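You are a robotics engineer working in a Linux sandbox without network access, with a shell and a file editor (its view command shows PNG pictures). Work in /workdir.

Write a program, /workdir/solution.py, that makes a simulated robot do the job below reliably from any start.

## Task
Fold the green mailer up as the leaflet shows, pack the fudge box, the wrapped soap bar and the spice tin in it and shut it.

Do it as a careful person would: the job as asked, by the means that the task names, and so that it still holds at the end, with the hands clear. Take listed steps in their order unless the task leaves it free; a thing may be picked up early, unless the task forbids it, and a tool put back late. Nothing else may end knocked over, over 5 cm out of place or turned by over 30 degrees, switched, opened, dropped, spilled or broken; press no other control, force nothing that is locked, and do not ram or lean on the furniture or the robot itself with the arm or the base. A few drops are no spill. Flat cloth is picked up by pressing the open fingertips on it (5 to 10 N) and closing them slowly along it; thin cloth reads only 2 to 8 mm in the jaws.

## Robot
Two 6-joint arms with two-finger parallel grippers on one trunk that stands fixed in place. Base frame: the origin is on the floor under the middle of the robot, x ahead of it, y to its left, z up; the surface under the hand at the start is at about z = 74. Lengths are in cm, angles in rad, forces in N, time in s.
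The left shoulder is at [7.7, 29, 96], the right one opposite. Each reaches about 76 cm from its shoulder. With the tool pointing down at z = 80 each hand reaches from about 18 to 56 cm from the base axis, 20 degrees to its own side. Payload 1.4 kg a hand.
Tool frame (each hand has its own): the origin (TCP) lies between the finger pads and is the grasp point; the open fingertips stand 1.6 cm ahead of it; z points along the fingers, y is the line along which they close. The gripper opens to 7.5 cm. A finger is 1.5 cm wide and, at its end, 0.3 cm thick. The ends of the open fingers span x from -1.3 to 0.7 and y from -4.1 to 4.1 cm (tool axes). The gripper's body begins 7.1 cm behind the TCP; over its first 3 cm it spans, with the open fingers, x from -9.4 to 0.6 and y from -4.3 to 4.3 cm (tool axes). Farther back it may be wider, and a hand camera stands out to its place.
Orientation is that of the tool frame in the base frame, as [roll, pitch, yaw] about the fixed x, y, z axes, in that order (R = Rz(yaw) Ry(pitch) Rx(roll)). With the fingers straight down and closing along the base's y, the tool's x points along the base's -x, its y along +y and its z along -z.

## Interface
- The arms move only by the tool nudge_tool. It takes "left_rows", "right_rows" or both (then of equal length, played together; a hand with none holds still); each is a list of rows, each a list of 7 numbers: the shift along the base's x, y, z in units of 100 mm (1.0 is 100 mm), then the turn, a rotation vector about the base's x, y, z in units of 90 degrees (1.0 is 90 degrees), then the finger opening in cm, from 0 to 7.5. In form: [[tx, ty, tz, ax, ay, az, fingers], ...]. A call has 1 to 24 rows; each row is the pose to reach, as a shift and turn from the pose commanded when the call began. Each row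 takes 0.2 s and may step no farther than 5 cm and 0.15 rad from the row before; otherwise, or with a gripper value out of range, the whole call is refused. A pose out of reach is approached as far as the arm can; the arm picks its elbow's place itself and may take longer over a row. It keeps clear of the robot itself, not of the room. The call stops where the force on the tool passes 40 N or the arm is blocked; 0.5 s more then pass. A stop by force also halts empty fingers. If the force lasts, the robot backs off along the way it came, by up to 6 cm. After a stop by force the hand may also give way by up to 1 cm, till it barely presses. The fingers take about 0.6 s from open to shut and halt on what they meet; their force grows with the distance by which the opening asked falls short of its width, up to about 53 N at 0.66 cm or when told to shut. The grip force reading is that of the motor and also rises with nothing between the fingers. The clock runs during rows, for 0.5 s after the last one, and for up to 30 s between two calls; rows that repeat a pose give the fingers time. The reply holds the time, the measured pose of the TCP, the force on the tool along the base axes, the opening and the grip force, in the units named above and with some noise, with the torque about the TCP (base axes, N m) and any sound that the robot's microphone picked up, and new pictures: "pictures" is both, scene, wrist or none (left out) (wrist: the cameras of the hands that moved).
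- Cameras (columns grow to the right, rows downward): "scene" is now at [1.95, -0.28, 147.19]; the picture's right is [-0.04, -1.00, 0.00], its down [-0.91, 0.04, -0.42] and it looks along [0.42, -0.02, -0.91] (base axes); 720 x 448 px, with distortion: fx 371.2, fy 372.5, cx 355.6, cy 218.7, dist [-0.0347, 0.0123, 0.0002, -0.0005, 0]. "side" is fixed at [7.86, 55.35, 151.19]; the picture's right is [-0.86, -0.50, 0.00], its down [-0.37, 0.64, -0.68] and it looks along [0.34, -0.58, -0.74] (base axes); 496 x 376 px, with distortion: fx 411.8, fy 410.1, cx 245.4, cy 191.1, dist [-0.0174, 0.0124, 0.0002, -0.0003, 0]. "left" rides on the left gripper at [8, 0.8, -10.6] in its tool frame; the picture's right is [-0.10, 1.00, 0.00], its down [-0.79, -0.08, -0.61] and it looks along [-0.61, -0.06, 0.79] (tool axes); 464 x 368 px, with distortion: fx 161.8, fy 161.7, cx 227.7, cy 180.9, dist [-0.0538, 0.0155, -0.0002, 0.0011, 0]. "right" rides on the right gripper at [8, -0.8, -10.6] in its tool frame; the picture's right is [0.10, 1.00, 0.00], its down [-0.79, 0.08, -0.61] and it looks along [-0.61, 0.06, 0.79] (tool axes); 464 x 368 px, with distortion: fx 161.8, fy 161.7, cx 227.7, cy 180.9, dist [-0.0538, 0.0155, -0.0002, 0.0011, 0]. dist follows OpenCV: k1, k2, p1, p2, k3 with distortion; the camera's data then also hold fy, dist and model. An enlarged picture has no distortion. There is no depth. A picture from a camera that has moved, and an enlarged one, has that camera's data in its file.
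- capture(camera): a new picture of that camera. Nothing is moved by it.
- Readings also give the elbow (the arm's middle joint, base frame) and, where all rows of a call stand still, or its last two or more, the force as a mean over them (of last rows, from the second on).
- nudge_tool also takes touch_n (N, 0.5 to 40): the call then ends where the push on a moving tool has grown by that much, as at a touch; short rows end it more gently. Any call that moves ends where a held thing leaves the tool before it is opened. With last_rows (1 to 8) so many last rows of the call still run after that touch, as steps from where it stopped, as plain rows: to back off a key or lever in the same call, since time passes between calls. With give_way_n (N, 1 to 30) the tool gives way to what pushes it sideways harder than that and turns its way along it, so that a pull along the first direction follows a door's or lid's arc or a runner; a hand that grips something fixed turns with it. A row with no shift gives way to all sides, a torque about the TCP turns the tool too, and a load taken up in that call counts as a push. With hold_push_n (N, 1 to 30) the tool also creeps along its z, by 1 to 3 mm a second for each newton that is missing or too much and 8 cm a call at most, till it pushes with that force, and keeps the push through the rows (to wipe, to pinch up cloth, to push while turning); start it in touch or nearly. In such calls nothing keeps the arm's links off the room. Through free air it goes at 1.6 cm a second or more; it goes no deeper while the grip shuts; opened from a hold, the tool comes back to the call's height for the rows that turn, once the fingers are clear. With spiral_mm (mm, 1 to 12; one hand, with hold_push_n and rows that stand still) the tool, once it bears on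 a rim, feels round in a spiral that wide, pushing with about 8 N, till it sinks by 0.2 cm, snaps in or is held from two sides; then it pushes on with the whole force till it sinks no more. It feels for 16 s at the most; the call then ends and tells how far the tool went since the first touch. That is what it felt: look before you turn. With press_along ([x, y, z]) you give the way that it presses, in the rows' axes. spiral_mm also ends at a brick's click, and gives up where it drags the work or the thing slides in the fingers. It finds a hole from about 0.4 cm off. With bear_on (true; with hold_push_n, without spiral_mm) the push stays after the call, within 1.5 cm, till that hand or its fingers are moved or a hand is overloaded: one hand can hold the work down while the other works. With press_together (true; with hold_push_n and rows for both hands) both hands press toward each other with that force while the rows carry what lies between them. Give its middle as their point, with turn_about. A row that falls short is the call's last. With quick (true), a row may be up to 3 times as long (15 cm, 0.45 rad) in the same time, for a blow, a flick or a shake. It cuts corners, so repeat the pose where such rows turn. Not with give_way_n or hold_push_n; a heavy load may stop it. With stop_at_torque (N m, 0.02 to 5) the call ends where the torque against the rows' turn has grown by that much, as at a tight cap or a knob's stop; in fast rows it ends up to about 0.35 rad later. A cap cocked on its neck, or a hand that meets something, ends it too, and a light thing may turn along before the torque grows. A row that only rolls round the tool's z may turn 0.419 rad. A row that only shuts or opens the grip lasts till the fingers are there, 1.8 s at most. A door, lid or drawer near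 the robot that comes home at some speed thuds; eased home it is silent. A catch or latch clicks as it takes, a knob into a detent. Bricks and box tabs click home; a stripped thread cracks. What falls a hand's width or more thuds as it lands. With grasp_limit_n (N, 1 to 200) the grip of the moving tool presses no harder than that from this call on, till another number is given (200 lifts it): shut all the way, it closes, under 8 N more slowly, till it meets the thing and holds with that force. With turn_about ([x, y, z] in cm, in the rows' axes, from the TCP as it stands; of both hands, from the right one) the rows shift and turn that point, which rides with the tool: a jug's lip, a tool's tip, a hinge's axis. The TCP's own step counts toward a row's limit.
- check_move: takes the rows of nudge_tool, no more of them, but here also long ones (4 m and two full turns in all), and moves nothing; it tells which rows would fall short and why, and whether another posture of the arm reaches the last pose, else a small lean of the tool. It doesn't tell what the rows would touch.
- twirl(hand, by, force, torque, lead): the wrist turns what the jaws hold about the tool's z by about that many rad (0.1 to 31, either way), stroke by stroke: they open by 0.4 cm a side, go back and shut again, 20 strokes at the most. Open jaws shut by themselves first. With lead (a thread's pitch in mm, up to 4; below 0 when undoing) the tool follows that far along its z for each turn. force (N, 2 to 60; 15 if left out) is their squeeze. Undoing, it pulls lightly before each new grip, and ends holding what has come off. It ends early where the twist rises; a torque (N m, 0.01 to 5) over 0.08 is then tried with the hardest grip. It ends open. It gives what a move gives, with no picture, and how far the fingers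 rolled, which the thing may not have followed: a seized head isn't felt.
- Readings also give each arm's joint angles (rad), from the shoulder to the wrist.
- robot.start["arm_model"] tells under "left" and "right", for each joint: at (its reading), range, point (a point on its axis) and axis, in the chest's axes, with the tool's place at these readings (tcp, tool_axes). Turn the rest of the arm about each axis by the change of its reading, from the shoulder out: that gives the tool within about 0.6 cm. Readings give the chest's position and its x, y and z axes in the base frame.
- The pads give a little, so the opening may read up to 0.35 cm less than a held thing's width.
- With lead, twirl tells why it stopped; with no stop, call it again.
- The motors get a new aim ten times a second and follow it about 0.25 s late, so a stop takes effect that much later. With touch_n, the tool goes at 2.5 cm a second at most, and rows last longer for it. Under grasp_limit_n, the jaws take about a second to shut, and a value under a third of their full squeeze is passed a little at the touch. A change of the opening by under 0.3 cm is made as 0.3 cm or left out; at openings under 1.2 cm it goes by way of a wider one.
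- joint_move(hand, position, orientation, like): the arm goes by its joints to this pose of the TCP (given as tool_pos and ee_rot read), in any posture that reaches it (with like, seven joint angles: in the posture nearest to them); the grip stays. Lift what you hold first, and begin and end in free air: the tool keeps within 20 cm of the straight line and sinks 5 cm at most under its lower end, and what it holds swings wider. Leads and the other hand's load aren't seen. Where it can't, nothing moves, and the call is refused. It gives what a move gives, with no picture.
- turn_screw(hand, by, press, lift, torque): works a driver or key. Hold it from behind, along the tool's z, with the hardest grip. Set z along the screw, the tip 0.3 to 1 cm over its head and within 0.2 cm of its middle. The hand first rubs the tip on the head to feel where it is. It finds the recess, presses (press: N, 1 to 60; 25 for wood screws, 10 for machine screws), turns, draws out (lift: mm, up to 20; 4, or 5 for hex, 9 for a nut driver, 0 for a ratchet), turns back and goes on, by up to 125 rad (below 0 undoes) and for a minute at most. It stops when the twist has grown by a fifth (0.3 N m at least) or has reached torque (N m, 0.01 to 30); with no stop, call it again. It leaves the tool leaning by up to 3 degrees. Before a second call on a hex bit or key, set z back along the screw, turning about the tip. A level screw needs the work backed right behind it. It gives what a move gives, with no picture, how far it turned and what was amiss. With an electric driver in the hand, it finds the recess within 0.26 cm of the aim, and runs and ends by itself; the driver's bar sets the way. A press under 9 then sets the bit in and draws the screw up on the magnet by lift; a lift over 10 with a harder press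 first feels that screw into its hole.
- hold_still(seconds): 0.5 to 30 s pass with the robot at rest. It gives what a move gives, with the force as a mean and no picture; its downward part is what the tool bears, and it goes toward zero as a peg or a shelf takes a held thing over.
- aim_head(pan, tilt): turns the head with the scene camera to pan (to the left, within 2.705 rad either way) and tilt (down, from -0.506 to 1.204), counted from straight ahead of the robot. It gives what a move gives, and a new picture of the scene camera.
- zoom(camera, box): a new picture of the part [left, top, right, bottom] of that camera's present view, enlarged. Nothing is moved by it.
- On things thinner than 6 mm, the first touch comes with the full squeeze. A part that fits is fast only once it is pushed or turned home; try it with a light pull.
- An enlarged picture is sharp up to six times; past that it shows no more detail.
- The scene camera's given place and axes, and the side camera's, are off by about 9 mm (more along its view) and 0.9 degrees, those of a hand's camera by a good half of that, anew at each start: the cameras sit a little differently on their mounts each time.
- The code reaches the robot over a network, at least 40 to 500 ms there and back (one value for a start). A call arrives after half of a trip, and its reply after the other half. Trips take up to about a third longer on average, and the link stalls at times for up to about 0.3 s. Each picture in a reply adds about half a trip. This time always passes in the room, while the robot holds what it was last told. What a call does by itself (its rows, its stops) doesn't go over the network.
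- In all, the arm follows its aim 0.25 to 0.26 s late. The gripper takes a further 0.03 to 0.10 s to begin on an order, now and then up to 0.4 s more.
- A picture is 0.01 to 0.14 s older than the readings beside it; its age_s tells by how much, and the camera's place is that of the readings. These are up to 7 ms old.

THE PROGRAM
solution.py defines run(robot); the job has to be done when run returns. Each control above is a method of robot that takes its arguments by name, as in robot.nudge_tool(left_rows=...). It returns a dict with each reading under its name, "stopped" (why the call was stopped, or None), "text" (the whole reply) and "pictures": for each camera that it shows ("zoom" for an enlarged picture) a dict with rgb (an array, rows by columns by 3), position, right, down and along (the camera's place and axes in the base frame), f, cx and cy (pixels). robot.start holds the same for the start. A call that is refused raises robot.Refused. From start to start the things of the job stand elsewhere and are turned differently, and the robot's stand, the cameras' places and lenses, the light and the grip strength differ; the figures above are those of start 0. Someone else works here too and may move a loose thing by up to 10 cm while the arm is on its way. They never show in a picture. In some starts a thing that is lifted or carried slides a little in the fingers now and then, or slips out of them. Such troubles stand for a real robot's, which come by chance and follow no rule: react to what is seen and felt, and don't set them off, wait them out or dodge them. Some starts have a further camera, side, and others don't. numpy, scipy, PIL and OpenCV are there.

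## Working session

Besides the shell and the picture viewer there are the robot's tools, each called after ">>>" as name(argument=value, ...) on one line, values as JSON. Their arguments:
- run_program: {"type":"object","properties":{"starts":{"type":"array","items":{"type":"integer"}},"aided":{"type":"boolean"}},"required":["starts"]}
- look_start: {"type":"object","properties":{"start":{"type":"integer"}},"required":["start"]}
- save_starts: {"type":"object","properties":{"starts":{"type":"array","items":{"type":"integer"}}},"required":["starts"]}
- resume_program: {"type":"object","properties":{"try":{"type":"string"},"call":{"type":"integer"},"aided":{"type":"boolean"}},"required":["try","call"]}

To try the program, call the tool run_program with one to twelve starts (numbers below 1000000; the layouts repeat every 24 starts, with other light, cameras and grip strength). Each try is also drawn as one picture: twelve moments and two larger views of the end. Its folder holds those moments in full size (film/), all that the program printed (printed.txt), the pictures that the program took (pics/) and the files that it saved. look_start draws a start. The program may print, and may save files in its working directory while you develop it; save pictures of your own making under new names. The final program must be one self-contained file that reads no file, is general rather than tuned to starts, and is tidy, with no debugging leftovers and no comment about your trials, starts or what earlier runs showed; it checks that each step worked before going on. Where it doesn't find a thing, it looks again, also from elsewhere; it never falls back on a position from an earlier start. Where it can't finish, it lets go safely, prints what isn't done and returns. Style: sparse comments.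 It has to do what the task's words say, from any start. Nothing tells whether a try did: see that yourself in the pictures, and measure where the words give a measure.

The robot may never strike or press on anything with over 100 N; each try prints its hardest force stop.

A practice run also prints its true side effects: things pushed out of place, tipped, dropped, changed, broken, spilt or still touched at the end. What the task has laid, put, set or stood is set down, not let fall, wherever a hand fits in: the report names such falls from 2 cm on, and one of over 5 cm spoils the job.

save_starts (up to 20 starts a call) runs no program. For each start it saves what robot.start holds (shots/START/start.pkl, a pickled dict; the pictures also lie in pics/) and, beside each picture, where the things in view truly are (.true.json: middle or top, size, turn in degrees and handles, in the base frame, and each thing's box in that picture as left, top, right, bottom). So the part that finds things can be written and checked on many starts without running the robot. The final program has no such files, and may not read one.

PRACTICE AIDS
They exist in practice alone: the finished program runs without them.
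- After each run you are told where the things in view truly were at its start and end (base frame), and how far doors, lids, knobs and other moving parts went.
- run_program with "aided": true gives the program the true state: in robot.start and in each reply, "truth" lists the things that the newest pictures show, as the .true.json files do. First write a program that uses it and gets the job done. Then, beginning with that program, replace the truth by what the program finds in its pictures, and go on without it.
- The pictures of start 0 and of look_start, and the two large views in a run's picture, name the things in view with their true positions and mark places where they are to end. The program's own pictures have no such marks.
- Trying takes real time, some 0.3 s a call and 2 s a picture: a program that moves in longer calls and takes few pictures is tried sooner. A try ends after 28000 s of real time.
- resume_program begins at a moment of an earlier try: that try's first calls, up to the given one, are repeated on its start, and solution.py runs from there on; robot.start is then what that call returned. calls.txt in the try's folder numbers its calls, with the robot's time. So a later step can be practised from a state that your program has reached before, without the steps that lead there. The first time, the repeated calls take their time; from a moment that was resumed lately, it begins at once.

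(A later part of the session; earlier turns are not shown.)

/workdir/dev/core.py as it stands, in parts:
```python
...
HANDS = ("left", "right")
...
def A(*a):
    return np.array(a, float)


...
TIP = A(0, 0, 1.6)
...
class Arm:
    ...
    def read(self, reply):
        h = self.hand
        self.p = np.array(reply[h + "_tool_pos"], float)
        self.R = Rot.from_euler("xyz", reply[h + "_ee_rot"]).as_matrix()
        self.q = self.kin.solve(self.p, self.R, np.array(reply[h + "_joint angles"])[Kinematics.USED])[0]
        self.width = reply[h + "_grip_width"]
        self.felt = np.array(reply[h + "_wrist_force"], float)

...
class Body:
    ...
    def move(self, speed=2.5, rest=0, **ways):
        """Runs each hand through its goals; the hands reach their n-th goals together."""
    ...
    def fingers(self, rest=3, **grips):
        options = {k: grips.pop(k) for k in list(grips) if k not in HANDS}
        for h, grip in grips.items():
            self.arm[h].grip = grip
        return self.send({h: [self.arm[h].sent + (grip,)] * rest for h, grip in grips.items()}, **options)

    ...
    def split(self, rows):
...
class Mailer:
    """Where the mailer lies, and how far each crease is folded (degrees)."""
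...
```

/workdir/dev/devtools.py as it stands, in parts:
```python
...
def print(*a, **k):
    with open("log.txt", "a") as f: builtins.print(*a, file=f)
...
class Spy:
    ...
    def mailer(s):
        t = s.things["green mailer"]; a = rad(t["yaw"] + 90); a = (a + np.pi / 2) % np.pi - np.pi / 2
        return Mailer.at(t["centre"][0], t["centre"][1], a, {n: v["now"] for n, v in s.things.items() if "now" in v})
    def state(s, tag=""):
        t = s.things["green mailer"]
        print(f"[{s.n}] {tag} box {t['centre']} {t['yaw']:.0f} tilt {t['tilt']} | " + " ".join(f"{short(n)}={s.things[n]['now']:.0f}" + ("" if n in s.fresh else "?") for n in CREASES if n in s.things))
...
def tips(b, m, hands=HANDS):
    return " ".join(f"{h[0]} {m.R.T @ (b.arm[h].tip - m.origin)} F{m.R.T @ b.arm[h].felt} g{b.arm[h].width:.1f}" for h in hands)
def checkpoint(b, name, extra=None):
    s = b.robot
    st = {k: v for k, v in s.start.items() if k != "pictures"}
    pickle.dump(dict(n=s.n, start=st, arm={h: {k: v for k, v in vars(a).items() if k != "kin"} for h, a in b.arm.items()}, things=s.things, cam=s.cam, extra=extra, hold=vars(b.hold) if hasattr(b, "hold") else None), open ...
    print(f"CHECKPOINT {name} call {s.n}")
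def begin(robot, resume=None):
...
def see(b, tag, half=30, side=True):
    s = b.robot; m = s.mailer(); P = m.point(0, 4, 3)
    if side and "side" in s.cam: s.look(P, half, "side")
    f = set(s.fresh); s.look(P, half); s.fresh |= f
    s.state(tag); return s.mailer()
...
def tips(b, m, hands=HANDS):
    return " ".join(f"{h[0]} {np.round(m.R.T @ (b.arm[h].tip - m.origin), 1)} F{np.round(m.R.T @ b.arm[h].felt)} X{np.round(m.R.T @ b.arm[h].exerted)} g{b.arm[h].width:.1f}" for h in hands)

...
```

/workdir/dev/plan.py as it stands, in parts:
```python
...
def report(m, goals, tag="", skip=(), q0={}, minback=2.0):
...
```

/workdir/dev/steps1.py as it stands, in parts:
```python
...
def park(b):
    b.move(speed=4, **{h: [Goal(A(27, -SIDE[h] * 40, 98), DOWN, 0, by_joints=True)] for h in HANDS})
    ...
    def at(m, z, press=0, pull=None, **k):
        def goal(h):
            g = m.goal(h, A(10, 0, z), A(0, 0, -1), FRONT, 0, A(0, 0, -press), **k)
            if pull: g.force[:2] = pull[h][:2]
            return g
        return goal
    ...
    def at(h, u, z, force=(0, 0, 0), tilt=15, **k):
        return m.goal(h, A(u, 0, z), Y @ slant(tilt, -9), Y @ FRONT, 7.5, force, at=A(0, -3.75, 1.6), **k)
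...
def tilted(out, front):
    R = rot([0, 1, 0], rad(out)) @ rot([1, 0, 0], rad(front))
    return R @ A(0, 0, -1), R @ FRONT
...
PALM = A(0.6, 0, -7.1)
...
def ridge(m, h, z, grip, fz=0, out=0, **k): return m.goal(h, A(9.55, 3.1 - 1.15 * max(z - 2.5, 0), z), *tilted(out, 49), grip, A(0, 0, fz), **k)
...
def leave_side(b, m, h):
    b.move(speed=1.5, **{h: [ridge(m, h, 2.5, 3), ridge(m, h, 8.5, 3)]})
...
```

```bash
cd /workdir; cat dev/devtools.py dev/exp07.py dev/mk.sh dev/s.sh dev/plan.py dev/t3.py dev/mont.py dev/rect.py
```

```text
import json, pickle, os, builtins
def print(*a, **k):
    with open("log.txt", "a") as f: builtins.print(*a, file=f)
np.set_printoptions(precision=2, suppress=True, linewidth=200)
TRUE = {"front wall": "front", "back wall": "back", "lid": "lid"}
for _h in HANDS:
    TRUE.update({f"{_h} outer wall": f"{_h} outer", f"{_h} wall top": f"{_h} top", f"{_h} inner wall": f"{_h} inner",
                 f"{_h} front ear": f"{_h} front ear", f"{_h} back ear": f"{_h} back ear", f"{_h} lid wing": f"{_h} wing"})
def short(n): return "".join(w[0] for w in n.split()).upper() if " " in n else n
class Spy:
    """Wraps the robot in development: logs odd reply lines and collects the truth."""
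    def __init__(s, robot):
        s.robot = robot; s.start = robot.start; s.Refused = robot.Refused; s.things = {}; s.n = 0; s.t = 0; s.cam = {}; s.fresh = set(); s.log = []
        s.note(robot.start, "start")
    def note(s, r, name):
        s.t = r.get("t", s.t); s.cam.update(r.get("pictures") or {})
        for l in r["text"].split("\n"):
            if not re.match(r"(t:|stops so far|left_|right_|chest|head pan|(left|right) joints allow|[0-9.]+ times|$)", l) and name != "check_move": print(f"  >>[{s.n}]", l[:230])
        s.fresh = set()
        for t in r.get("truth") or []:
            n = t["name"].replace("green mailer ", ""); n = TRUE.get(n, "flap" if "flap" in n else n)
            s.things[n] = t; s.fresh.add(n)
        s.derive()
    def derive(s):
        T = s.things; F = s.fresh
        if "green mailer" not in F: return
        c = A(*T["green mailer"]["centre"]); a = rad(T["green mailer"]["yaw"])
        vs = [A(*T[f"{h} {n}"]["axis"]) * -SIDE[h] for h in HANDS for n in ("outer", "top", "inner") if f"{h} {n}" in F]
        us = [(A(*T[f"{h} outer"]["pivot"]) - c) * SIDE[h] for h in HANDS if f"{h} outer" in F]
        u = unit(sum(us)) if us else A(np.cos(a), np.sin(a), 0)
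        v = unit(sum(vs)) if vs else np.cross([0, 0, 1], u); v = unit(v - u * (u @ v)); w = np.cross(u, v)
        s.R = np.stack([u, v, w], 1); s.c = c
        def ang(part, sign):
            d = [A(*T[f"{h} {part}"]["axis"]) * -SIDE[h] for h in HANDS if f"{h} {part}" in F]
            return np.degrees(np.arctan2(sign * sum(d) @ w, sum(d) @ v)) if d else None
        def put(n, val):
            if n not in F and val is not None: T[n] = dict(now=(val + 60) % 360 - 60); F.add(n)
        put("front", ang("front ear", -1)); put("back", ang("back ear", 1))
        l = ang("wing", 1)
        if l is not None and "back" in F: put("lid", l - T["back"]["now"])
    def __getattr__(s, name):
        f = getattr(s.robot, name)
        def call(*a, **k):
            r = f(*a, **k); s.n += 1; s.note(r, name); return r
        return call
    def mailer(s):
        t = s.things["green mailer"]; a = rad(t["yaw"] + 90); a = (a + np.pi / 2) % np.pi - np.pi / 2
        return Mailer.at(t["centre"][0], t["centre"][1], a, {n: v["now"] for n, v in s.things.items() if "now" in v})
    def state(s, tag=""):
        t = s.things["green mailer"]
        print(f"[{s.n}] {tag} box {t['centre']} {t['yaw']:.0f} tilt {t['tilt']} | " + " ".join(f"{short(n)}={s.things[n]['now']:.0f}" + ("" if n in s.fresh else "?") for n in CREASES if n in s.things))
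    def look(s, P, half, cam="scene"):
        c = s.cam[cam]; d = np.asarray(P) - c["position"]; z = d @ c["along"]
        x = c["cx"] + c["f"] * (d @ c["right"]) / z; y = c["cy"] + c["f"] * (d @ c["down"]) / z
        H, W = c["rgb"].shape[:2]; w = min(W / 2, c["f"] * half / z); hh = w * H / W
        x = np.clip(x, w, W - w); y = np.clip(y, hh, H - hh)
        return s.zoom(camera=cam, box=[int(x - w), int(y - hh), int(x + w), int(y + hh)])
def tips(b, m, hands=HANDS):
    return " ".join(f"{h[0]} {m.R.T @ (b.arm[h].tip - m.origin)} F{m.R.T @ b.arm[h].felt} g{b.arm[h].width:.1f}" for h in hands)
def checkpoint(b, name, extra=None):
    s = b.robot
    st = {k: v for k, v in s.start.items() if k != "pictures"}
    pickle.dump(dict(n=s.n, start=st, arm={h: {k: v for k, v in vars(a).items() if k != "kin"} for h, a in b.arm.items()}, things=s.things, cam=s.cam, extra=extra, hold=vars(b.hold) if hasattr(b, "hold") else None), open(f"ck_{name}.pkl", "wb"))
    print(f"CHECKPOINT {name} call {s.n}")
def begin(robot, resume=None):
    s = Spy(robot)
    if not resume: return Body(s), s, None
    ck = pickle.load(open("/workdir/runs/%s/ck_%s.pkl" % resume, "rb"))
    s.start = ck["start"]; s.things = ck["things"] | s.things; s.cam = ck["cam"] | s.cam; s.n = ck["n"]
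    b = Body(s)
    for h, a in b.arm.items(): vars(a).update(ck["arm"][h])
    if ck.get("hold"): b.hold = Goal(0, 0); vars(b.hold).update(ck["hold"])
    return b, s, ck["extra"]
def see(b, tag, half=30, side=True):
    s = b.robot; m = s.mailer(); P = m.point(0, 4, 3)
    if side and "side" in s.cam: s.look(P, half, "side")
    f = set(s.fresh); s.look(P, half); s.fresh |= f
    s.state(tag); return s.mailer()
LOG = []
_take = Body.take
def _logtake(b, r):
    _take(b, r)
    for h, a in b.arm.items(): LOG.append(dict(h=h, n=b.robot.n, q=a.q, cmd=a.kin.solve(*a.sent, a.q)[0], F=a.felt, M=np.array(r[h + "_moment"]), want=a.want, ff=a.force, lead=a.lead, stop=r["stopped"]))
    pickle.dump(LOG, open("log.pkl", "wb"))
    return r
Body.take = _logtake
def tips(b, m, hands=HANDS):
    return " ".join(f"{h[0]} {np.round(m.R.T @ (b.arm[h].tip - m.origin), 1)} F{np.round(m.R.T @ b.arm[h].felt)} X{np.round(m.R.T @ b.arm[h].exerted)} g{b.arm[h].width:.1f}" for h in hands)

_send = Body.send
def _strict(b, rows, **k):
    ok = _send(b, rows, **k)
    if not ok and not k.get("touch_n") and not getattr(b, "lenient", 0):
        see(b, "ABORT"); raise RuntimeError("stopped")
    return ok
Body.send = _strict

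def run(robot):
    b, s, _ = begin(robot, ("061_start7", "left"))
    m = s.mailer()
    wing_back(b, m, "right"); m = see(b, "wing", side=False)
    lift_side(b, m, "right"); m = see(b, "lifted", side=False); half_roll(b, m, "right"); full_roll(b, m, "right"); checkpoint(b, "pinched"); seat(b, m, "right"); m = see(b, "seated", side=False)
    b.fingers(left=3, right=3)
    leave_side(b, m, "right"); leave_side(b, m, "left"); park(b)
    m = see(b, "sides", 18); checkpoint(b, "sides")
#!/bin/bash
cd /workdir; cat dev/core.py dev/devtools.py dev/steps1.py dev/${1:-exp07}.py > solution.py; python3 -m py_compile solution.py
#!/bin/bash
/workdir/dev/l.sh ${1:-1} 400 | sed -E 's/F\[[^]]*\] //g' | cut -c1-${2:-180}
import pickle, sys
exec(open('/workdir/dev/core.py').read())
np.set_printoptions(precision=2, suppress=True, linewidth=200)
S0 = pickle.load(open('/workdir/shots/0/start.pkl', 'rb'))
KIN = {h: Kinematics(S0["arm_model"][h], np.array(S0["chest position"])) for h in HANDS}
PROF = np.array([(1.6, -0.7, 0.3), (0.7, -1.35, 0.42), (-1.2, -2.9, 0.75), (-3.5, -5.0, 1.4), (-5, -6.8, 2.1), (-6.5, -9.4, 2.7)])
def cloud(g, hand):
    """points, radii, distance behind the tip"""
    P = []
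    for z in np.r_[1.6, 1.1, np.arange(0.5, -6.6, -0.7)]:
        x0 = np.interp(-z, -PROF[:, 0], PROF[:, 1]); t = np.interp(-z, -PROF[:, 0], PROF[:, 2])
        for x in np.linspace(x0, 0.6, int((0.6 - x0) / 0.9) + 2):
            for s in (-1, 1):
                P += [(x, s * (g / 2 + t), z, 0)] + ([(x, s * g / 2, z, 0)] if g > 0.5 or x in (x0, 0.6) else [])
    w = max(5, g / 2 + 2.7)
    for x in np.linspace(-9.6, 0.8, 9):
        for y in np.linspace(-w, w, 8):
            for z in (-7.1, -8.5, -10): P.append((x, y, z, 0))
    for z in np.arange(-11, -18, -2.): P.append((-4.4, 0, z, 3.2))
    for x in np.arange(-1, 8, 1.): P.append((x, 0, -12.8, 0.7))
    P.append((8.7, -0.8 * SIDE[hand], -11.7, 2.2))
    return np.array(P)
_C = {}
def hand_cloud(hand, p, R, g, q=None):
    c = _C.get((g, hand))
    if c is None: c = _C[(g, hand)] = cloud(g, hand)
    P = c[:, :3] @ R.T + p; r = c[:, 3]; back = 1.6 - c[:, 2]
    if q is not None:
        pts = KIN[hand].chain(q)[2]
        ex = [(pts[5] + R[:, 2] * -3.6, 4.2), (pts[3] + (pts[5] - pts[3]) * 0.35, 4.5), (pts[3], 4.5)] + [(pts[2] + (pts[3] - pts[2]) * s, 4) for s in (0, .2, .4, .6, .8)]
        P = np.vstack([P, [e[0] for e in ex]]); r = np.r_[r, [e[1] for e in ex]]; back = np.r_[back, [25] * len(ex)]
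    return P, r, back
def panel_dist(P, name, placed):
    """distance to the card, and signed height over its plane"""
    R, t = placed[name]; L = (P - t) @ R; poly = np.array([p for p in PANELS[name][3] if not (name == "front" and abs(p[0]) < 2)])
    e = np.roll(poly, -1, 0) - poly; d = L[:, None, :2] - poly
    s = np.clip((d * e).sum(2) / (e * e).sum(1), 0, 1); dd = np.linalg.norm(d - s[..., None] * e, axis=2).min(1)
    inside = (e[:, 0] * d[..., 1] - e[:, 1] * d[..., 0] >= 0).all(1)
    return np.hypot(np.where(inside, 0, dd), L[:, 2]) - 0.15, L[:, 2], inside
def margin(hand, q):
    K = KIN[hand]; m = np.minimum(q - K.range[:, 0], K.range[:, 1] - q); m[2] = min(m[2], q[2] - 0.45)
    return m
def report(m, goals, tag="", skip=(), q0={}, minback=2.0):
    placed = m.placed(); out = tag; C = {}
    for h, g in goals.items():
        q, e = KIN[h].solve(g.p, g.R, q0.get(h, KIN[h].at))
        if e > 0.05: q, e = KIN[h].solve(g.p, g.R, KIN[h].at)
        q0[h] = q
        P, r, back = C[h] = hand_cloud(h, g.p, g.R, g.grip or 0, q)
        sel = back > minback; mm = margin(h, q)
        d = sorted(((panel_dist(P[sel], n, placed)[0] - r[sel]).min(), n) for n in PANELS if n not in skip)
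        low = back > 6; keep = (back > 6) & (P[:, 2] - r < 93) & (np.arange(len(P)) < len(P) - 5)
        out += f" | {h[0]} ik{e:.1f} j{mm.argmin()}:{mm.min():.2f} tab{(P[low, 2] - r[low]).min() - 74:.1f} x{(P[keep, 0] - r[keep]).min() if keep.any() else 99:.0f}..{(P[:, 0] + r).max():.0f} " + ",".join(f"{n}:{v:.1f}" for v, n in d[:2])
    if len(C) == 2:
        (P, r, _), (Q, s, _) = C.values()
        out += f" | hands {(np.linalg.norm(P[:, None] - Q, axis=2) - r[:, None] - s).min():.1f}"
    print(out)
def draw(m, goals, eye=(1, 0.0, -1), size=420, scale=7.5):
    F = frame(eye, [0, -1, 0] if abs(unit(eye)[1]) < 0.9 else [1, 0, 0]); F = np.stack([F[:, 0], np.cross(F[:, 2], F[:, 0]), F[:, 2]], 1)
    if F[2, 1] > 0: F = F * A(-1, -1, 1)
    c = m.point(0, 2, 7); im = np.full((size, size, 3), 235, np.uint8); items = []
    pr = lambda P: (P - c) @ F
    for n, (R, t) in m.placed().items():
        Q = pr(np.c_[PANELS[n][3], np.zeros(len(PANELS[n][3]))] @ R.T + t); items.append((Q[:, 2].mean(), 'p', Q, abs(R[:, 2] @ unit([.3, .5, 1]))))
    for h, g in goals.items():
        P, r, _ = hand_cloud(h, g.p, g.R, g.grip or 0, KIN[h].solve(g.p, g.R, KIN[h].at)[0])
        items += [(q[2], 's', q, (rr, h)) for q, rr in zip(pr(P), r)]
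    for _, k, Q, a in sorted(items, key=lambda i: -i[0]):
        if k == 'p':
            pp = (Q[:, :2] * scale + size / 2).astype(np.int32); cv2.fillPoly(im, [pp], (60, int(110 + 100 * a), 60)); cv2.polylines(im, [pp], True, (0, 0, 0))
        else: cv2.circle(im, tuple((Q[:2] * scale + size / 2).astype(int)), max(1, int(a[0] * scale)), (200, 60, 0) if a[1] == 'left' else (0, 60, 200), 1)
    return im
from scipy.optimize import minimize
def xdir(a): return A(np.sin(rad(a)), -np.cos(rad(a)), 0)
def score(m, h, g, other=None, skip=(), minback=2.5, why=False, contact=TIP):
    """smallest clearance, scaled by the expected error at that distance from the tip"""
    K = KIN[h]; q, e = K.solve(g.p, g.R, K.at); placed = m.placed()
    P, r, back = hand_cloud(h, g.p, g.R, g.grip or 0, q); tol = 0.5 + 0.06 * back; sel = back > minback
    s = {n: ((panel_dist(P[sel], n, placed)[0] - r[sel]) / tol[sel]).min() for n in PANELS if n not in skip and n != "base"}
    low = back > 4; s["table"] = ((P[low, 2] - r[low] - 74.3) / tol[low]).min()
    s["ik"] = margin(h, q).min() * 8 - e * 2
    pc, Rc = K.pose(q + K.levers(q, contact) @ g.force / 100 / Arm.STIFF); C, rc, bc = hand_cloud(h, pc, Rc, g.grip or 0)
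    keep = (bc > 6) & (C[:, 2] - rc < 90); s["keep"] = (C[keep, 0] - rc[keep]).min() - 15.5 if keep.any() else 9
    if other is not None:
        o = OTHER[h]; Q, rq, _ = hand_cloud(o, other.p, other.R, other.grip or 0, KIN[o].solve(other.p, other.R, KIN[o].at)[0])
        s["hands"] = (np.linalg.norm(P[::2, None] - Q[::2], axis=2) - r[::2, None] - rq[::2]).min() - 2.5
    return " ".join(f"{n}:{v:.1f}" for n, v in sorted(s.items(), key=lambda i: i[1])[:3]) if why else min(s.values())
def search(f, starts, step=15):
    out = []
    for x0 in starts:
        x0 = np.array(x0, float); r = minimize(lambda x: -f(x), x0, method="Nelder-Mead", options=dict(initial_simplex=np.vstack([x0, x0 + step * np.eye(len(x0))]), maxfev=90, xatol=1, fatol=0.02))
        out.append((round(-r.fun, 2), np.round(r.x)))
    return out
exec(open('/workdir/dev/plan.py').read()); exec(open('/workdir/dev/steps1.py').read())
def ori(t,az,roll):
    z=lean(t,az); x=frame(z,rot([0,0,1],-rad(az))@FRONT)[:,0]; return z, rot(-z,rad(roll))@x
m=Mailer.at(37,0,0,{'front':80,'back':86,'lid':0,'left inner':40,'right inner':40,'right wing':5,'right front ear':-13})
H=m.goal('left',A(6.5,0.3,0.3),*tilted(0,31),0)
for d in (20,45,70,100,140):
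    k=m.but({'right back ear':d}); g0=ear_sweep(k,'right','back',d,give=0); tip=m.R.T@(g0.p+g0.R@TIP-m.origin)+A(0,0,0.4)
    G=lambda x:k.goal('right',tip,*ori(*x),0)
    f=lambda x:score(k,'right',G(x),H,skip=('right back ear',))
    R=sorted(((f((t,az,r)),(t,az,r)) for t in (35,45,55,63) for az in ((-20,0,20,40,60) if d<60 else (20,35,50,65,80)) for r in (-45,-20,5,30,55)),reverse=True)
    print(d,np.round(tip,1),' '.join(f"{x}:{v:.1f}" for v,x in R[:9]).replace(', ',','),flush=True)
import sys
from PIL import Image, ImageDraw
# usage: mont.py out cols width gain files...
out, cols, W, gain = sys.argv[1], int(sys.argv[2]), int(sys.argv[3]), float(sys.argv[4])
fs = sys.argv[5:]
ims = [Image.open(f).convert('RGB') for f in fs]
ims = [m.resize((W, int(m.size[1] * W / m.size[0])), Image.LANCZOS) for m in ims]
H = max(m.size[1] for m in ims)
o = Image.new('RGB', (cols * W, H * ((len(ims) + cols - 1) // cols)))
for i, m in enumerate(ims):
    m = m.point(lambda v: int(255 * (v / 255) ** (1 / gain)))
    ImageDraw.Draw(m).text((3, 3), fs[i].split('/')[-1][:-4], fill=(255, 255, 0))
    o.paste(m, ((i % cols) * W, (i // cols) * H))
o.save(out)
import numpy as np, cv2, json
def loadcam(fn):
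    c=json.load(open(fn[:-4]+'.json'))
    for k in ('position','right','down','along'): c[k]=np.array(c[k],float)
    c['rgb']=cv2.imread(fn)[:,:,::-1].copy(); return c
def proj(c,P):
    d=P-c['position']; z=d@c['along']; x=d@c['right']/z; y=d@c['down']/z
    if c.get('dist') is not None:
        k1,k2,p1,p2,k3=c['dist']; r=x*x+y*y; s=1+k1*r+k2*r*r+k3*r**3
        x,y=x*s+2*p1*x*y+p2*(r+2*x*x), y*s+p1*(r+2*y*y)+2*p2*x*y
    return np.stack([c['cx']+c['f']*x,c['cy']+c.get('fy',c['f'])*y],-1)
def rect(c,O,eu,ev,ur,vr,s):
    u=np.arange(ur[0],ur[1],1/s); v=np.arange(vr[1],vr[0],-1/s)
    P=np.array(O)+u[None,:,None]*np.array(eu)+v[:,None,None]*np.array(ev)
    m=proj(c,P).astype(np.float32)
    return cv2.remap(c['rgb'],m[...,0],m[...,1],cv2.INTER_CUBIC)
```

```bash
cd /workdir; cat dev/l.sh dev/l.py; ls runs | tail -5; dev/s.sh 1 200 | tail -40; ls runs/063_start7 runs/063_start7/pics | head -40
```

```text
#!/bin/bash
# l.sh [n] [width]: log of the newest run(s), showing only creases that changed; HOLD=1 keeps the left hand's numbers
for d in $(ls -d /workdir/runs/* | tail -${1:-1}); do echo "== $d"; python3 /workdir/dev/l.py $d/log.txt | if [ -z "$HOLD" ]; then sed "s/l \[[^g]* g0.0 r /r /; s/array//g"; else cat; fi | cut -c1-${2:-200}; tail -3 $d/printed.txt; done
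import sys, re
last = {}; lastbox = None; pend = ""
for l in open(sys.argv[1]):
    l = re.sub(r"\s+", " ", l.rstrip()).replace(". ", " ").replace(".]", "]").replace("[ ", "[").replace("np.float64", "")
    m = re.match(r"(\[\d+\].*?) ?box (.*?) \| (.*)", l)
    if m:
        out = []
        for w in m.group(3).split():
            k, v = w.split("="); old = v.endswith("?"); v = int(v.rstrip("?"))
            if not old and abs(last.get(k, 0) - v) > 1: out.append(f"{k}={v}"); last[k] = v
        box = "" if m.group(2) == lastbox else " box " + m.group(2); lastbox = m.group(2)
        print(pend + m.group(1) + box + " | " + " ".join(out)); pend = ""
    else:
        if pend: print(pend)
        pend = l + " "
print(pend)
059_start7
060_start7
061_start7
062_start7
063_start7
== /workdir/runs/063_start7
l [-9.2 2.4 1.6] X[-1 -0 -5] g0.8 r [13.4 9.5 12.7] X[-1 2 1] g0.0 [174] box [37.8, -0.4, 74.2] -92 tilt 0 | front=88 back=89 lid=-7 LO=90 LI=100 LFE=90 RI=39 RBE=85 RW=-30
[177] wing box [37.9, -0.4, 74.2] -92 tilt 0 | lid=-1 RFE=90 RW=-4
l [-9.2 2.3 1.6] X[-1 -1 -4] g0.8 r [18.4 -0.2 2.2] X[-0 0 -1] g0.2 [179] | RT=2 RI=47
l [-9.3 2.4 1.6] X[-1 -1 -4] g0.8 r [9.7 -0.1 9.5] X[-2 -0 1] g0.2 [180] box [38.0, -0.3, 74.2] -92 tilt 0 | RO=90 RT=-2 RI=4 RBE=90
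l [-9.3 2.4 1.6] X[-1 -1 -4] g0.8 r [15.9 0.2 13.2] X[1 -0 1] g4.5 [181] box [37.9, -0.3, 74.1] -92 tilt 0 | RO=43 RT=0 RI=26
[182] lifted | 
r [10.2 1.6 6 ] X[-3 3 -4] g4.5 [184] box [38.1, -0.1, 74.1] -92 tilt 0 | RO=90 RT=11 RI=58
r [8 3 5.8] X[-0 1 -3] g4.5 [185] | RI=82
r [7.8 2.6 3.6] X[1 -2 0] g4.5 [186] | RI=116
r [8.3 2.3 2.2] X[1 -1 -0] g3.8 [187] | RI=136
r [8.8 2.4 2 ] X[0 2 -4] g2.5 [188] | RT=22
 >>[189] stopped in row 3 (right hand): the held thing left the tool; the commanded pose is now the measured one 
r [9.5 2.6 1.9] X[0 0 -1] g1.2 [190] box [38.2, -0.1, 74.1] -92 tilt 0 | RT=50 RI=124
CHECKPOINT pinched call 190 
palm [9.7 -4.2 7.3] r [9.7 2.6 1.9] X[-0 1 -0] g0.8 34.9 [191] | RT=57 RI=122
palm [9.7 -4.2 7.2] r [9.7 2.6 1.9] X[-0 1 -0] g0.8 35.2 [192] | 
palm [9.7 -4.4 7 ] r [9.7 2.6 1.7] X[-1 5 -18] g0.8 35.4 [193] box [38.2, -0.1, 74.1] -91 tilt 0 | RT=59 RI=120
palm [10 -4.6 6.5] r [10 2.3 1.2] X[-1 3 -24] g0.8 35.2 [194] | 
palm [9.7 -4.3 7 ] r [9.7 2.7 1.8] X[-1 3 -7] g0.8 35.4 [195] box [38.3, -0.1, 74.1] -91 tilt 0 | 
palm [9.7 -4.3 7 ] r [9.7 2.7 1.8] X[-1 3 -7] g0.8 35.7 [196] | 
palm [10 -4.6 6.4] r [10.1 2.3 1.1] X[-1 3 -26] g0.8 36.2 [197] | 
palm [10 -4.6 6.4] r [10.1 2.3 1.1] X[-1 3 -26] g0.8 35.5 [198] | 
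[200] seated | RT=68 RI=109
[206] sides box [37.3, 0.2, 74.1] -98 tilt 0 | LT=79 RO=51 RT=37 RI=74 RBE=86
CHECKPOINT sides call 206 
runs/063_start7:
calls.txt
ck_pinched.pkl
ck_sides.pkl
film
film.png
log.pkl
log.txt
pics
printed.txt
solution.py

runs/063_start7/pics:
223_zoom.json
223_zoom.png
228_zoom.json
228_zoom.png
234_zoom.json
234_zoom.png
254_zoom.json
254_zoom.png
259_zoom.json
259_zoom.png
260_zoom.json
260_zoom.png
```

```bash
cd /workdir; cat >> dev/steps1.py <<'EOF'
def seat(b, m, h, limit=6):
    def show():
        a = b.arm[h]; print("palm", np.round(m.R.T @ (a.p + a.R @ PALM - m.origin), 1), tips(b, m, [h]), b.reply[h + "_gripper_force"]); b.robot.state()
    b.arm[h].contact = PALM
    for z, fz, grip in ((2.2, 0, 1.6), (2.2, 0, 0), (1.6, -12, 0), (1.6, -22, 0), (1.6, -25, 0), (1.6, -20, 1.3), (1.6, -20, 0), (1.8, -3, 1.3), (1.8, -3, 0), (1.6, -24, 0)):
        b.arm[h].grip = grip
        b.move(speed=1, rest=5, grasp_limit_n=limit, **{h: [ridge(m, h, z, grip, fz)]}); show()
        if "click" in b.reply["text"]: break
    b.move(speed=1, grasp_limit_n=200, **{h: [ridge(m, h, 1.6, 1.2)]}); b.arm[h].contact = TIP
EOF
cat > dev/exp07.py <<'EOF'

def run(robot):
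    b, s, _ = begin(robot, ("063_start7", "pinched"))
    m = s.mailer()
    seat(b, m, "right"); m = see(b, "seated", side=False)
    b.fingers(left=3, right=3)
    leave_side(b, m, "right"); leave_side(b, m, "left"); park(b)
    m = see(b, "sides", 18); checkpoint(b, "sides")
EOF
dev/mk.sh
```

```text
(no output)
```

>>> resume_program(try="063_start7", call=190, aided=true)

```text
start 7: the program ran to its end; ended at 444 s after 16 calls; force stops 0; side effects: none; picture: runs/064_start7/film.png
truly, at the start (base frame, cm): green mailer middle [36.7, -3.3, 74.1], turned -53.0 degrees; fudge box middle [35.0, -34.4, 75.0], turned -104.0 degrees; green mailer inside top [37.0, -3.1, 74.3], turned -53.0 degrees; wrapped soap bar middle [49.4, -33.0, 75.0], turned -94.0 degrees; spice tin middle [44.8, 30.7, 75.0], turned -104.0 degrees; green mailer right front ear middle [37.0, -18.1, 74.1], turned to -0.0 degrees (shut 90.0, open 0.0); green mailer front wall middle [29.7, -8.5, 74.1], turned to 0.0 degrees (shut 90.0, open 0.0); green mailer right outer wall middle [44.4, -13.7, 74.1], turned to -0.0 degrees (shut 90.0, open 0.0); green mailer right wall top middle [46.4, -16.4, 74.1], turned to 0.0 degrees (shut 90.0, open 0.0); green mailer left outer wall middle [28.9, 7.0, 74.1], turned to -0.0 degrees (shut 90.0, open 0.0); green mailer left wall top middle [26.9, 9.7, 74.1], turned to 0.0 degrees (shut 90.0, open 0.0); green mailer right inner wall middle [48.4, -19.1, 74.1], turned to 0.0 degrees (shut 90.0, open 0.0); green mailer left front ear middle [22.6, 1.2, 74.1], turned to -0.0 degrees (shut 90.0, open 0.0); green mailer left inner wall middle [24.9, 12.4, 74.1], turned to 0.0 degrees (shut 90.0, open 0.0); green mailer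 left back ear middle [36.3, 11.4, 74.1], turned to 0.0 degrees (shut 90.0, open 0.0); green mailer back wall middle [43.6, 1.9, 74.1], turned to -0.0 degrees (shut 90.0, open 0.0)
truly, at the end (base frame, cm): green mailer middle [38.2, 0.6, 74.1], turned -92.0 degrees; fudge box middle [35.0, -34.4, 75.0], turned -104.0 degrees; green mailer inside top [38.6, 0.6, 74.3], turned -92.0 degrees; wrapped soap bar middle [49.4, -33.0, 75.0], turned -94.0 degrees; spice tin middle [44.8, 30.7, 75.0], turned -104.0 degrees; green mailer left lid wing middle [44.6, 11.3, 85.8], turned to -0.1 degrees (shut 90.0, open 0.0); green mailer right lid wing middle [43.9, -10.5, 85.8], turned to -4.1 degrees (shut 90.0, open 0.0); green mailer left wall top middle [38.6, 10.1, 80.3], turned to 79.0 degrees (shut 90.0, open 0.0); green mailer left front ear middle [35.4, 10.3, 77.1], turned to 89.5 degrees (shut 90.0, open 0.0); green mailer right wall top middle [37.9, -8.9, 80.3], turned to 81.8 degrees (shut 90.0, open 0.0); green mailer left outer wall middle [38.6, 10.5, 77.2], turned to 89.6 degrees (shut 90.0, open 0.0); green mailer left inner wall middle [38.6, 9.8, 77.4], turned to 100.2 degrees (shut 90.0, open 0.0); green mailer right front ear middle [34.7, -8.8, 77.1], turned to 89.5 degrees (shut 90.0, open 0.0); green mailer right outer wall middle [37.9, -9.2, 77.2], turned to 89.6 degrees (shut 90.0, open 0.0); green mailer right inner wall middle [37.9, -8.5, 77.3], turned to 97.5 degrees (shut 90.0, open 0.0); green mailer right back ear middle [41.1, -9.0, 77.1], turned to 89.5 degrees (shut 90.0, open 0.0)
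truly, parts that move: green mailer right front ear turns from 90 (shut) to 0 (open) degrees: -0 at the start, -0 to 90.1 on the way, 89.5 at the end; green mailer front wall turns from 90 (shut) to 0 (open) degrees: 0 at the start, 0 to 89.1 on the way, 89.1 at the end; green mailer right outer wall turns from 90 (shut) to 0 (open) degrees: -0 at the start, -0.8 to 90.5 on the way, 89.6 at the end; green mailer right wall top turns from 90 (shut) to 0 (open) degrees: 0 at the start, -1.6 to 81.9 on the way, 81.8 at the end; green mailer left outer wall turns from 90 (shut) to 0 (open) degrees: -0 at the start, -0 to 90.4 on the way, 89.6 at the end; green mailer left wall top turns from 90 (shut) to 0 (open) degrees: 0 at the start, 0 to 79 on the way, 79 at the end; green mailer right inner wall turns from 90 (shut) to 0 (open) degrees: 0 at the start, 0 to 136.3 on the way, 97.5 at the end; green mailer left front ear turns from 90 (shut) to 0 (open) degrees: -0 at the start, -0 to 89.9 on the way, 89.5 at the end
```

```bash
cd /workdir; dev/s.sh 1 200 | tail -40
```

```text
== /workdir/runs/064_start7
palm [9.6 -4.3 7.2] r [9.5 2.6 1.9] X[0 1 -0] g1.6 1.5 [191] box [38.3, -0.1, 74.1] -91 tilt 0 | front=88 back=89 LO=90 LI=101 LFE=90 RO=90 RT=44 RI=126 RFE=90 RBE=90 RW=-4
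palm [9.7 -4.2 7.3] r [9.6 2.7 1.9] X[0 1 0] g1.3 5.0 [192] | RT=50 RI=124
palm [9.8 -4.2 6.9] r [9.8 2.7 1.5] X[-1 3 -15] g0.9 30.6 [193] | RT=60 RI=120
palm [10 -4.4 6.5] r [10.1 2.5 1.1] X[-0 1 -22] g0.8 30.2 [194] | 
palm [10.1 -4.4 6.4] r [10.2 2.4 0.9] X[-0 1 -24] g0.8 31.0 [195] | 
palm [9.8 -4.2 6.7] r [9.8 2.7 1.3] X[-0 1 -21] g1.3 0.9 [196] | RT=70 RI=107
palm [9.8 -4.2 6.6] r [9.9 2.7 1.3] X[-0 1 -21] g0.9 25.0 [197] box [38.4, -0.1, 74.1] -91 tilt 0 | RT=74
 >>[198] heard: click, click 
palm [9.6 -4 6.8] r [9.7 2.9 1.4] X[0 -1 -1] g1.3 0.0 [198] | RT=82 RI=97
[200] seated | 
[206] sides box [38.2, 0.6, 74.1] -92 tilt 0 | LT=79
CHECKPOINT sides call 206 
```

```bash
cd /workdir
ls runs/064_start7/pics runs/064_start7/film; python3 dev/mont.py pics/m.png 2 640 1.3 $(ls runs/064_start7/pics/*.png | tail -2) $(ls runs/064_start7/film/* | tail -2)
```

```text
runs/064_start7/film:
00_369s.png
01_369s.png
02_389s.png
03_389s.png
04_389s.png
05_409s.png
06_409s.png
07_433s.png
08_433s.png
09_433s.png
10_444s.png
11_444s.png

runs/064_start7/pics:
254_zoom.json
254_zoom.png
260_zoom.json
260_zoom.png
261_zoom.json
261_zoom.png
```

View /workdir/pics/m.png

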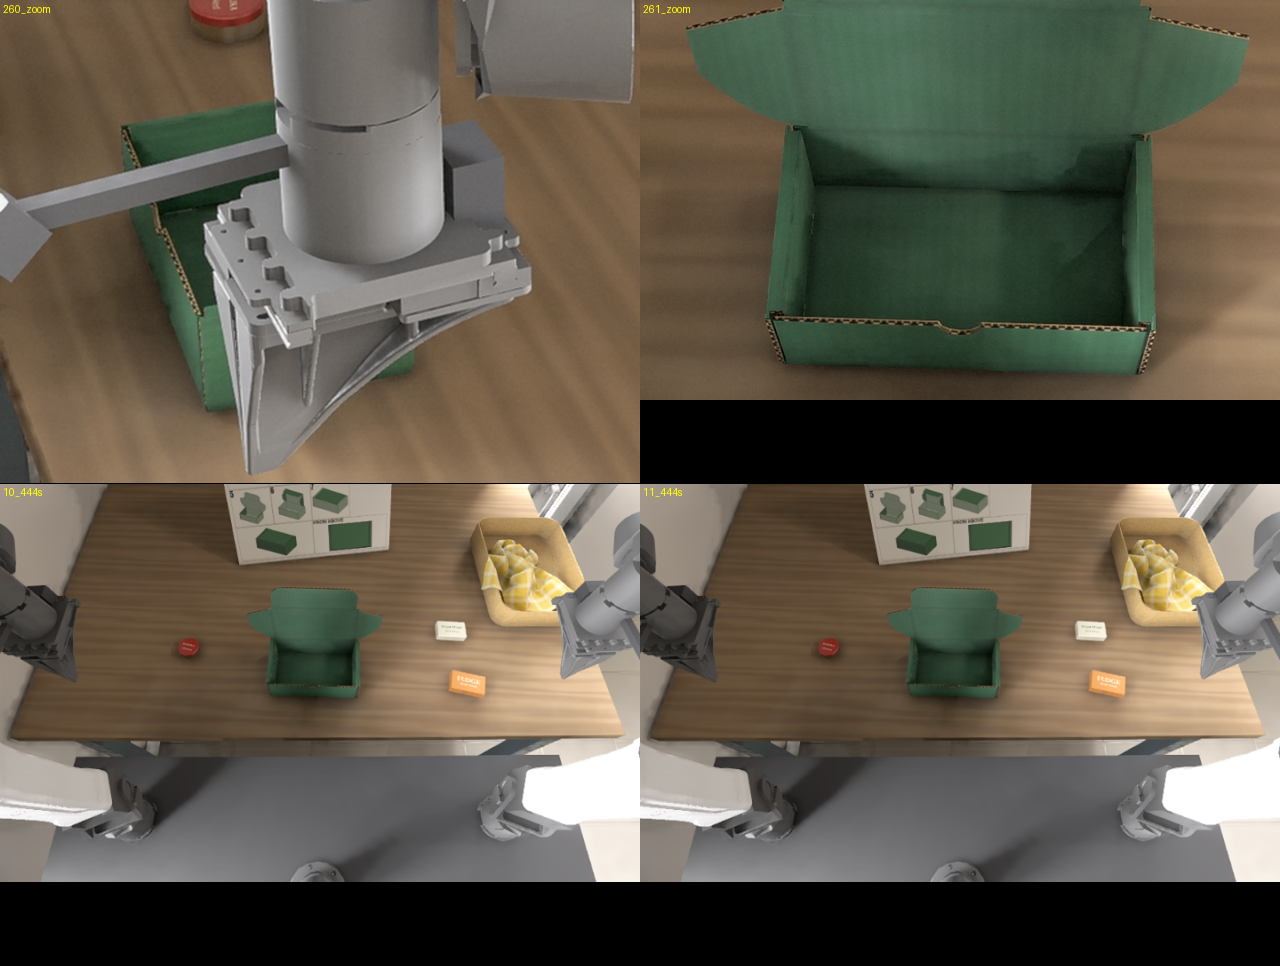

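```bash
cd /workdir; python3 - <<'EOF'
import json,glob
for n in range(24):
    T={}
    for f in glob.glob(f'shots/{n}/pics/*.true.json'):
        d=json.load(open(f)); d=d if isinstance(d,list) else d.get('things',d)
        for t in d: T[t['name']]=t
    if n==0: print({k:v for k,v in T.items() if 'mailer' not in k or 'inside' in k or k=='green mailer'})
    print(n,' | '.join(f"{k.split()[-2][:5]} {T[k]['centre'][0]:.0f},{T[k]['centre'][1]:.0f},{T[k]['yaw']:.0f}" for k in ('green mailer','fudge box','wrapped soap bar','spice tin') if k in T), [k for k in T if 'mailer' not in k and k not in ('fudge box','wrapped soap bar','spice tin')])
EOF
```

```text
{'green mailer': {'name': 'green mailer', 'centre': [34.6, 8.0, 74.1], 'size': [19.6, 11.3, 0.3], 'yaw': -55.0, 'tilt': 0, 'foot_top_z': [74.0, 74.3], 'box': [150, 85, 253, 190]}, 'fudge box': {'name': 'fudge box', 'centre': [31.2, -31.0, 75.0], 'size': [7.5, 4.5, 2.0], 'yaw': -99.0, 'tilt': 0, 'foot_top_z': [74.0, 76.0], 'box': [-6, 155, 52, 178]}, 'green mailer inside': {'name': 'green mailer inside', 'top': [34.9, 8.2, 74.3], 'size': [15.2, 8.6], 'yaw': -55.0}, 'wrapped soap bar': {'name': 'wrapped soap bar', 'centre': [42.9, -33.5, 75.0], 'size': [7.0, 4.5, 2.0], 'yaw': -107.0, 'tilt': 0, 'foot_top_z': [74.0, 76.0], 'box': [34, 198, 74, 216]}, 'spice tin': {'name': 'spice tin', 'centre': [35.7, 29.9, 75.0], 'size': [5.0, 5.0, 2.0], 'yaw': -105.0, 'tilt': 0, 'foot_top_z': [74.0, 76.0], 'box': [294, 118, 324, 146]}}
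0 green 35,8,-55 | fudge 31,-31,-99 | soap 43,-34,-107 | spice 36,30,-105 []
1 green 29,11,-101 | fudge 27,-30,-68 | soap 39,-24,-113 | spice 33,37,-90 []
2 green 39,2,-86 | fudge 35,-26,-60 | soap 48,-25,-90 | spice 45,35,-100 []
3 green 43,8,-143 | fudge 34,-30,-93 | soap 48,-30,-69 | spice 44,34,-87 []
4 green 39,12,-144 | fudge 33,-26,-95 | soap 45,-25,-65 | spice 41,34,-75 []
5 green 46,-4,-71 | fudge 41,-42,-70 | soap 53,-42,-89 | spice 50,20,-77 []
6 green 28,-6,-70 | fudge 29,-40,-67 | soap 40,-34,-69 | spice 32,27,-100 []
7 green 37,-3,-53 | fudge 35,-34,-104 | soap 49,-33,-94 | spice 45,31,-104 []
8 green 46,4,-74 | fudge 42,-40,-93 | soap 52,-34,-93 | spice 51,26,-72 []
9 green 45,1,-94 | fudge 42,-37,-56 | soap 56,-39,-107 | spice 46,28,-89 []
10 green 36,2,-62 | fudge 33,-40,-110 | soap 44,-36,-74 | spice 38,27,-77 []
11 green 44,5,-90 | fudge 37,-33,-104 | soap 47,-29,-76 | spice 42,32,-94 []
12 green 46,5,-121 | fudge 42,-35,-61 | soap 52,-31,-90 | spice 48,29,-87 []
13 green 33,-8,-122 | fudge 32,-38,-89 | soap 42,-38,-102 | spice 40,24,-83 []
14 green 30,-7,-120 | fudge 24,-34,-92 | soap 37,-34,-62 | spice 34,32,-53 []
15 green 48,-6,-122 | fudge 38,-37,-124 | soap 54,-35,-76 | spice 51,26,-77 []
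16 green 46,4,-107 | fudge 41,-25,-110 | soap 56,-22,-106 | spice 50,41,-101 []
17 green 29,-5,-82 | fudge 28,-41,-92 | soap 38,-44,-115 | spice 32,22,-107 []
18 green 40,-7,-65 | fudge 35,-40,-102 | soap 46,-44,-94 | spice 45,23,-115 []
19 green 33,-4,-139 | fudge 23,-40,-81 | soap 40,-39,-72 | spice 32,25,-75 []
20 green 42,-8,-55 | fudge 38,-39,-89 | soap 47,-35,-103 | spice 43,24,-99 []
21 green 41,-2,-58 | fudge 38,-40,-105 | soap 49,-36,-95 | spice 44,28,-93 []
22 green 46,-1,-94 | fudge 41,-36,-117 | soap 53,-29,-74 | spice 51,30,-77 []
23 green 34,-10,-107 | fudge 31,-41,-68 | soap 43,-43,-102 | spice 37,20,-127 []
```

```bash
cd /workdir; cat > dev/t3.py <<'EOF'
exec(open('/workdir/dev/plan.py').read()); exec(open('/workdir/dev/steps1.py').read())
F={'front':89,'back':89}
for h in HANDS: F.update({h+' outer':90,h+' top':82,h+' inner':98,h+' front ear':90,h+' back ear':90})
m=Mailer.at(38,0,0,F)
for u in (5.3,-5.3):
  for front in (24,30):
    for side in (0,8,14,20):
        for v in (-0.8,-1.5):
            g=m.goal('right',A(u,v,1.0+0.04*side),*tilted(-side*np.sign(u),front),5)
            report(m,{'right':g},f"{u} {front} {side} {v}",skip=('base',))
EOF
python3 dev/t3.py; python3 dev/mont.py pics/m.png 3 560 1.2 shots/{5,9,15,16,17,19}/pics/*scene.png
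```

```text
5.3 24 0 -0.8 | r ik0.0 j2:1.07 tab6.9 x22..42 right top:-0.1,right inner:-0.0
5.3 24 0 -1.5 | r ik0.0 j2:1.04 tab6.9 x21..42 right top:-0.1,right inner:-0.0
5.3 24 8 -0.8 | r ik0.0 j3:1.12 tab6.5 x22..42 right inner:0.4,right top:0.4
5.3 24 8 -1.5 | r ik0.0 j3:1.13 tab6.5 x21..42 right inner:0.4,right top:0.4
5.3 24 14 -0.8 | r ik0.0 j3:0.99 tab6.1 x22..42 right inner:1.0,right top:1.0
5.3 24 14 -1.5 | r ik0.0 j3:0.99 tab6.1 x21..42 front:0.6,right inner:1.0
5.3 24 20 -0.8 | r ik0.0 j3:0.85 tab5.7 x22..42 front:0.9,lid:1.2
5.3 24 20 -1.5 | r ik0.0 j3:0.86 tab5.7 x21..42 front:0.4,right inner:1.4
5.3 30 0 -0.8 | r ik0.0 j2:0.97 tab6.0 x21..41 right top:-0.1,right inner:-0.0
5.3 30 0 -1.5 | r ik0.0 j2:0.94 tab6.0 x20..41 right top:-0.1,right inner:-0.0
5.3 30 8 -0.8 | r ik0.0 j4:1.07 tab6.1 x21..41 right inner:0.3,right top:0.3
5.3 30 8 -1.5 | r ik0.0 j4:1.07 tab6.1 x20..41 front:0.2,right inner:0.3
5.3 30 14 -0.8 | r ik0.0 j4:1.00 tab5.8 x21..41 front:0.4,right inner:0.9
5.3 30 14 -1.5 | r ik0.0 j4:0.99 tab5.8 x20..41 front:-0.1,right inner:0.9
5.3 30 20 -0.8 | r ik0.0 j4:0.93 tab5.4 x21..41 front:0.2,right inner:1.3
5.3 30 20 -1.5 | r ik0.0 j4:0.92 tab5.4 x20..41 front:-0.1,right inner:1.3
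-5.3 24 0 -0.8 | r ik0.0 j3:1.03 tab6.9 x22..42 left top:-0.1,left inner:-0.0
-5.3 24 0 -1.5 | r ik0.0 j3:1.03 tab6.9 x21..42 left top:-0.1,left inner:-0.0
-5.3 24 8 -0.8 | r ik0.0 j5:1.21 tab6.5 x22..42 left inner:0.4,left top:0.4
-5.3 24 8 -1.5 | r ik0.0 j5:1.20 tab6.5 x21..42 left inner:0.4,left top:0.4
-5.3 24 14 -0.8 | r ik0.0 j5:1.21 tab6.1 x22..42 left inner:1.0,left top:1.0
-5.3 24 14 -1.5 | r ik0.0 j5:1.20 tab6.1 x21..42 front:0.6,left inner:1.0
-5.3 24 20 -0.8 | r ik0.0 j2:1.14 tab5.7 x22..42 front:0.9,lid:1.2
-5.3 24 20 -1.5 | r ik0.0 j2:1.11 tab5.7 x21..42 front:0.4,left inner:1.4
-5.3 30 0 -0.8 | r ik0.0 j4:1.12 tab6.0 x21..41 left top:-0.1,left inner:-0.0
-5.3 30 0 -1.5 | r ik0.0 j4:1.12 tab6.0 x20..41 left top:-0.1,left inner:-0.0
-5.3 30 8 -0.8 | r ik0.0 j5:1.19 tab6.1 x21..41 left inner:0.3,left top:0.3
-5.3 30 8 -1.5 | r ik0.0 j5:1.18 tab6.1 x20..41 front:0.2,left inner:0.3
-5.3 30 14 -0.8 | r ik0.0 j2:1.15 tab5.8 x21..41 front:0.4,left inner:0.9
-5.3 30 14 -1.5 | r ik0.0 j2:1.13 tab5.8 x20..41 front:-0.1,left inner:0.9
-5.3 30 20 -0.8 | r ik0.0 j2:1.06 tab5.4 x21..41 front:0.2,left inner:1.3
-5.3 30 20 -1.5 | r ik0.0 j2:1.03 tab5.4 x20..41 front:-0.1,left inner:1.3
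```

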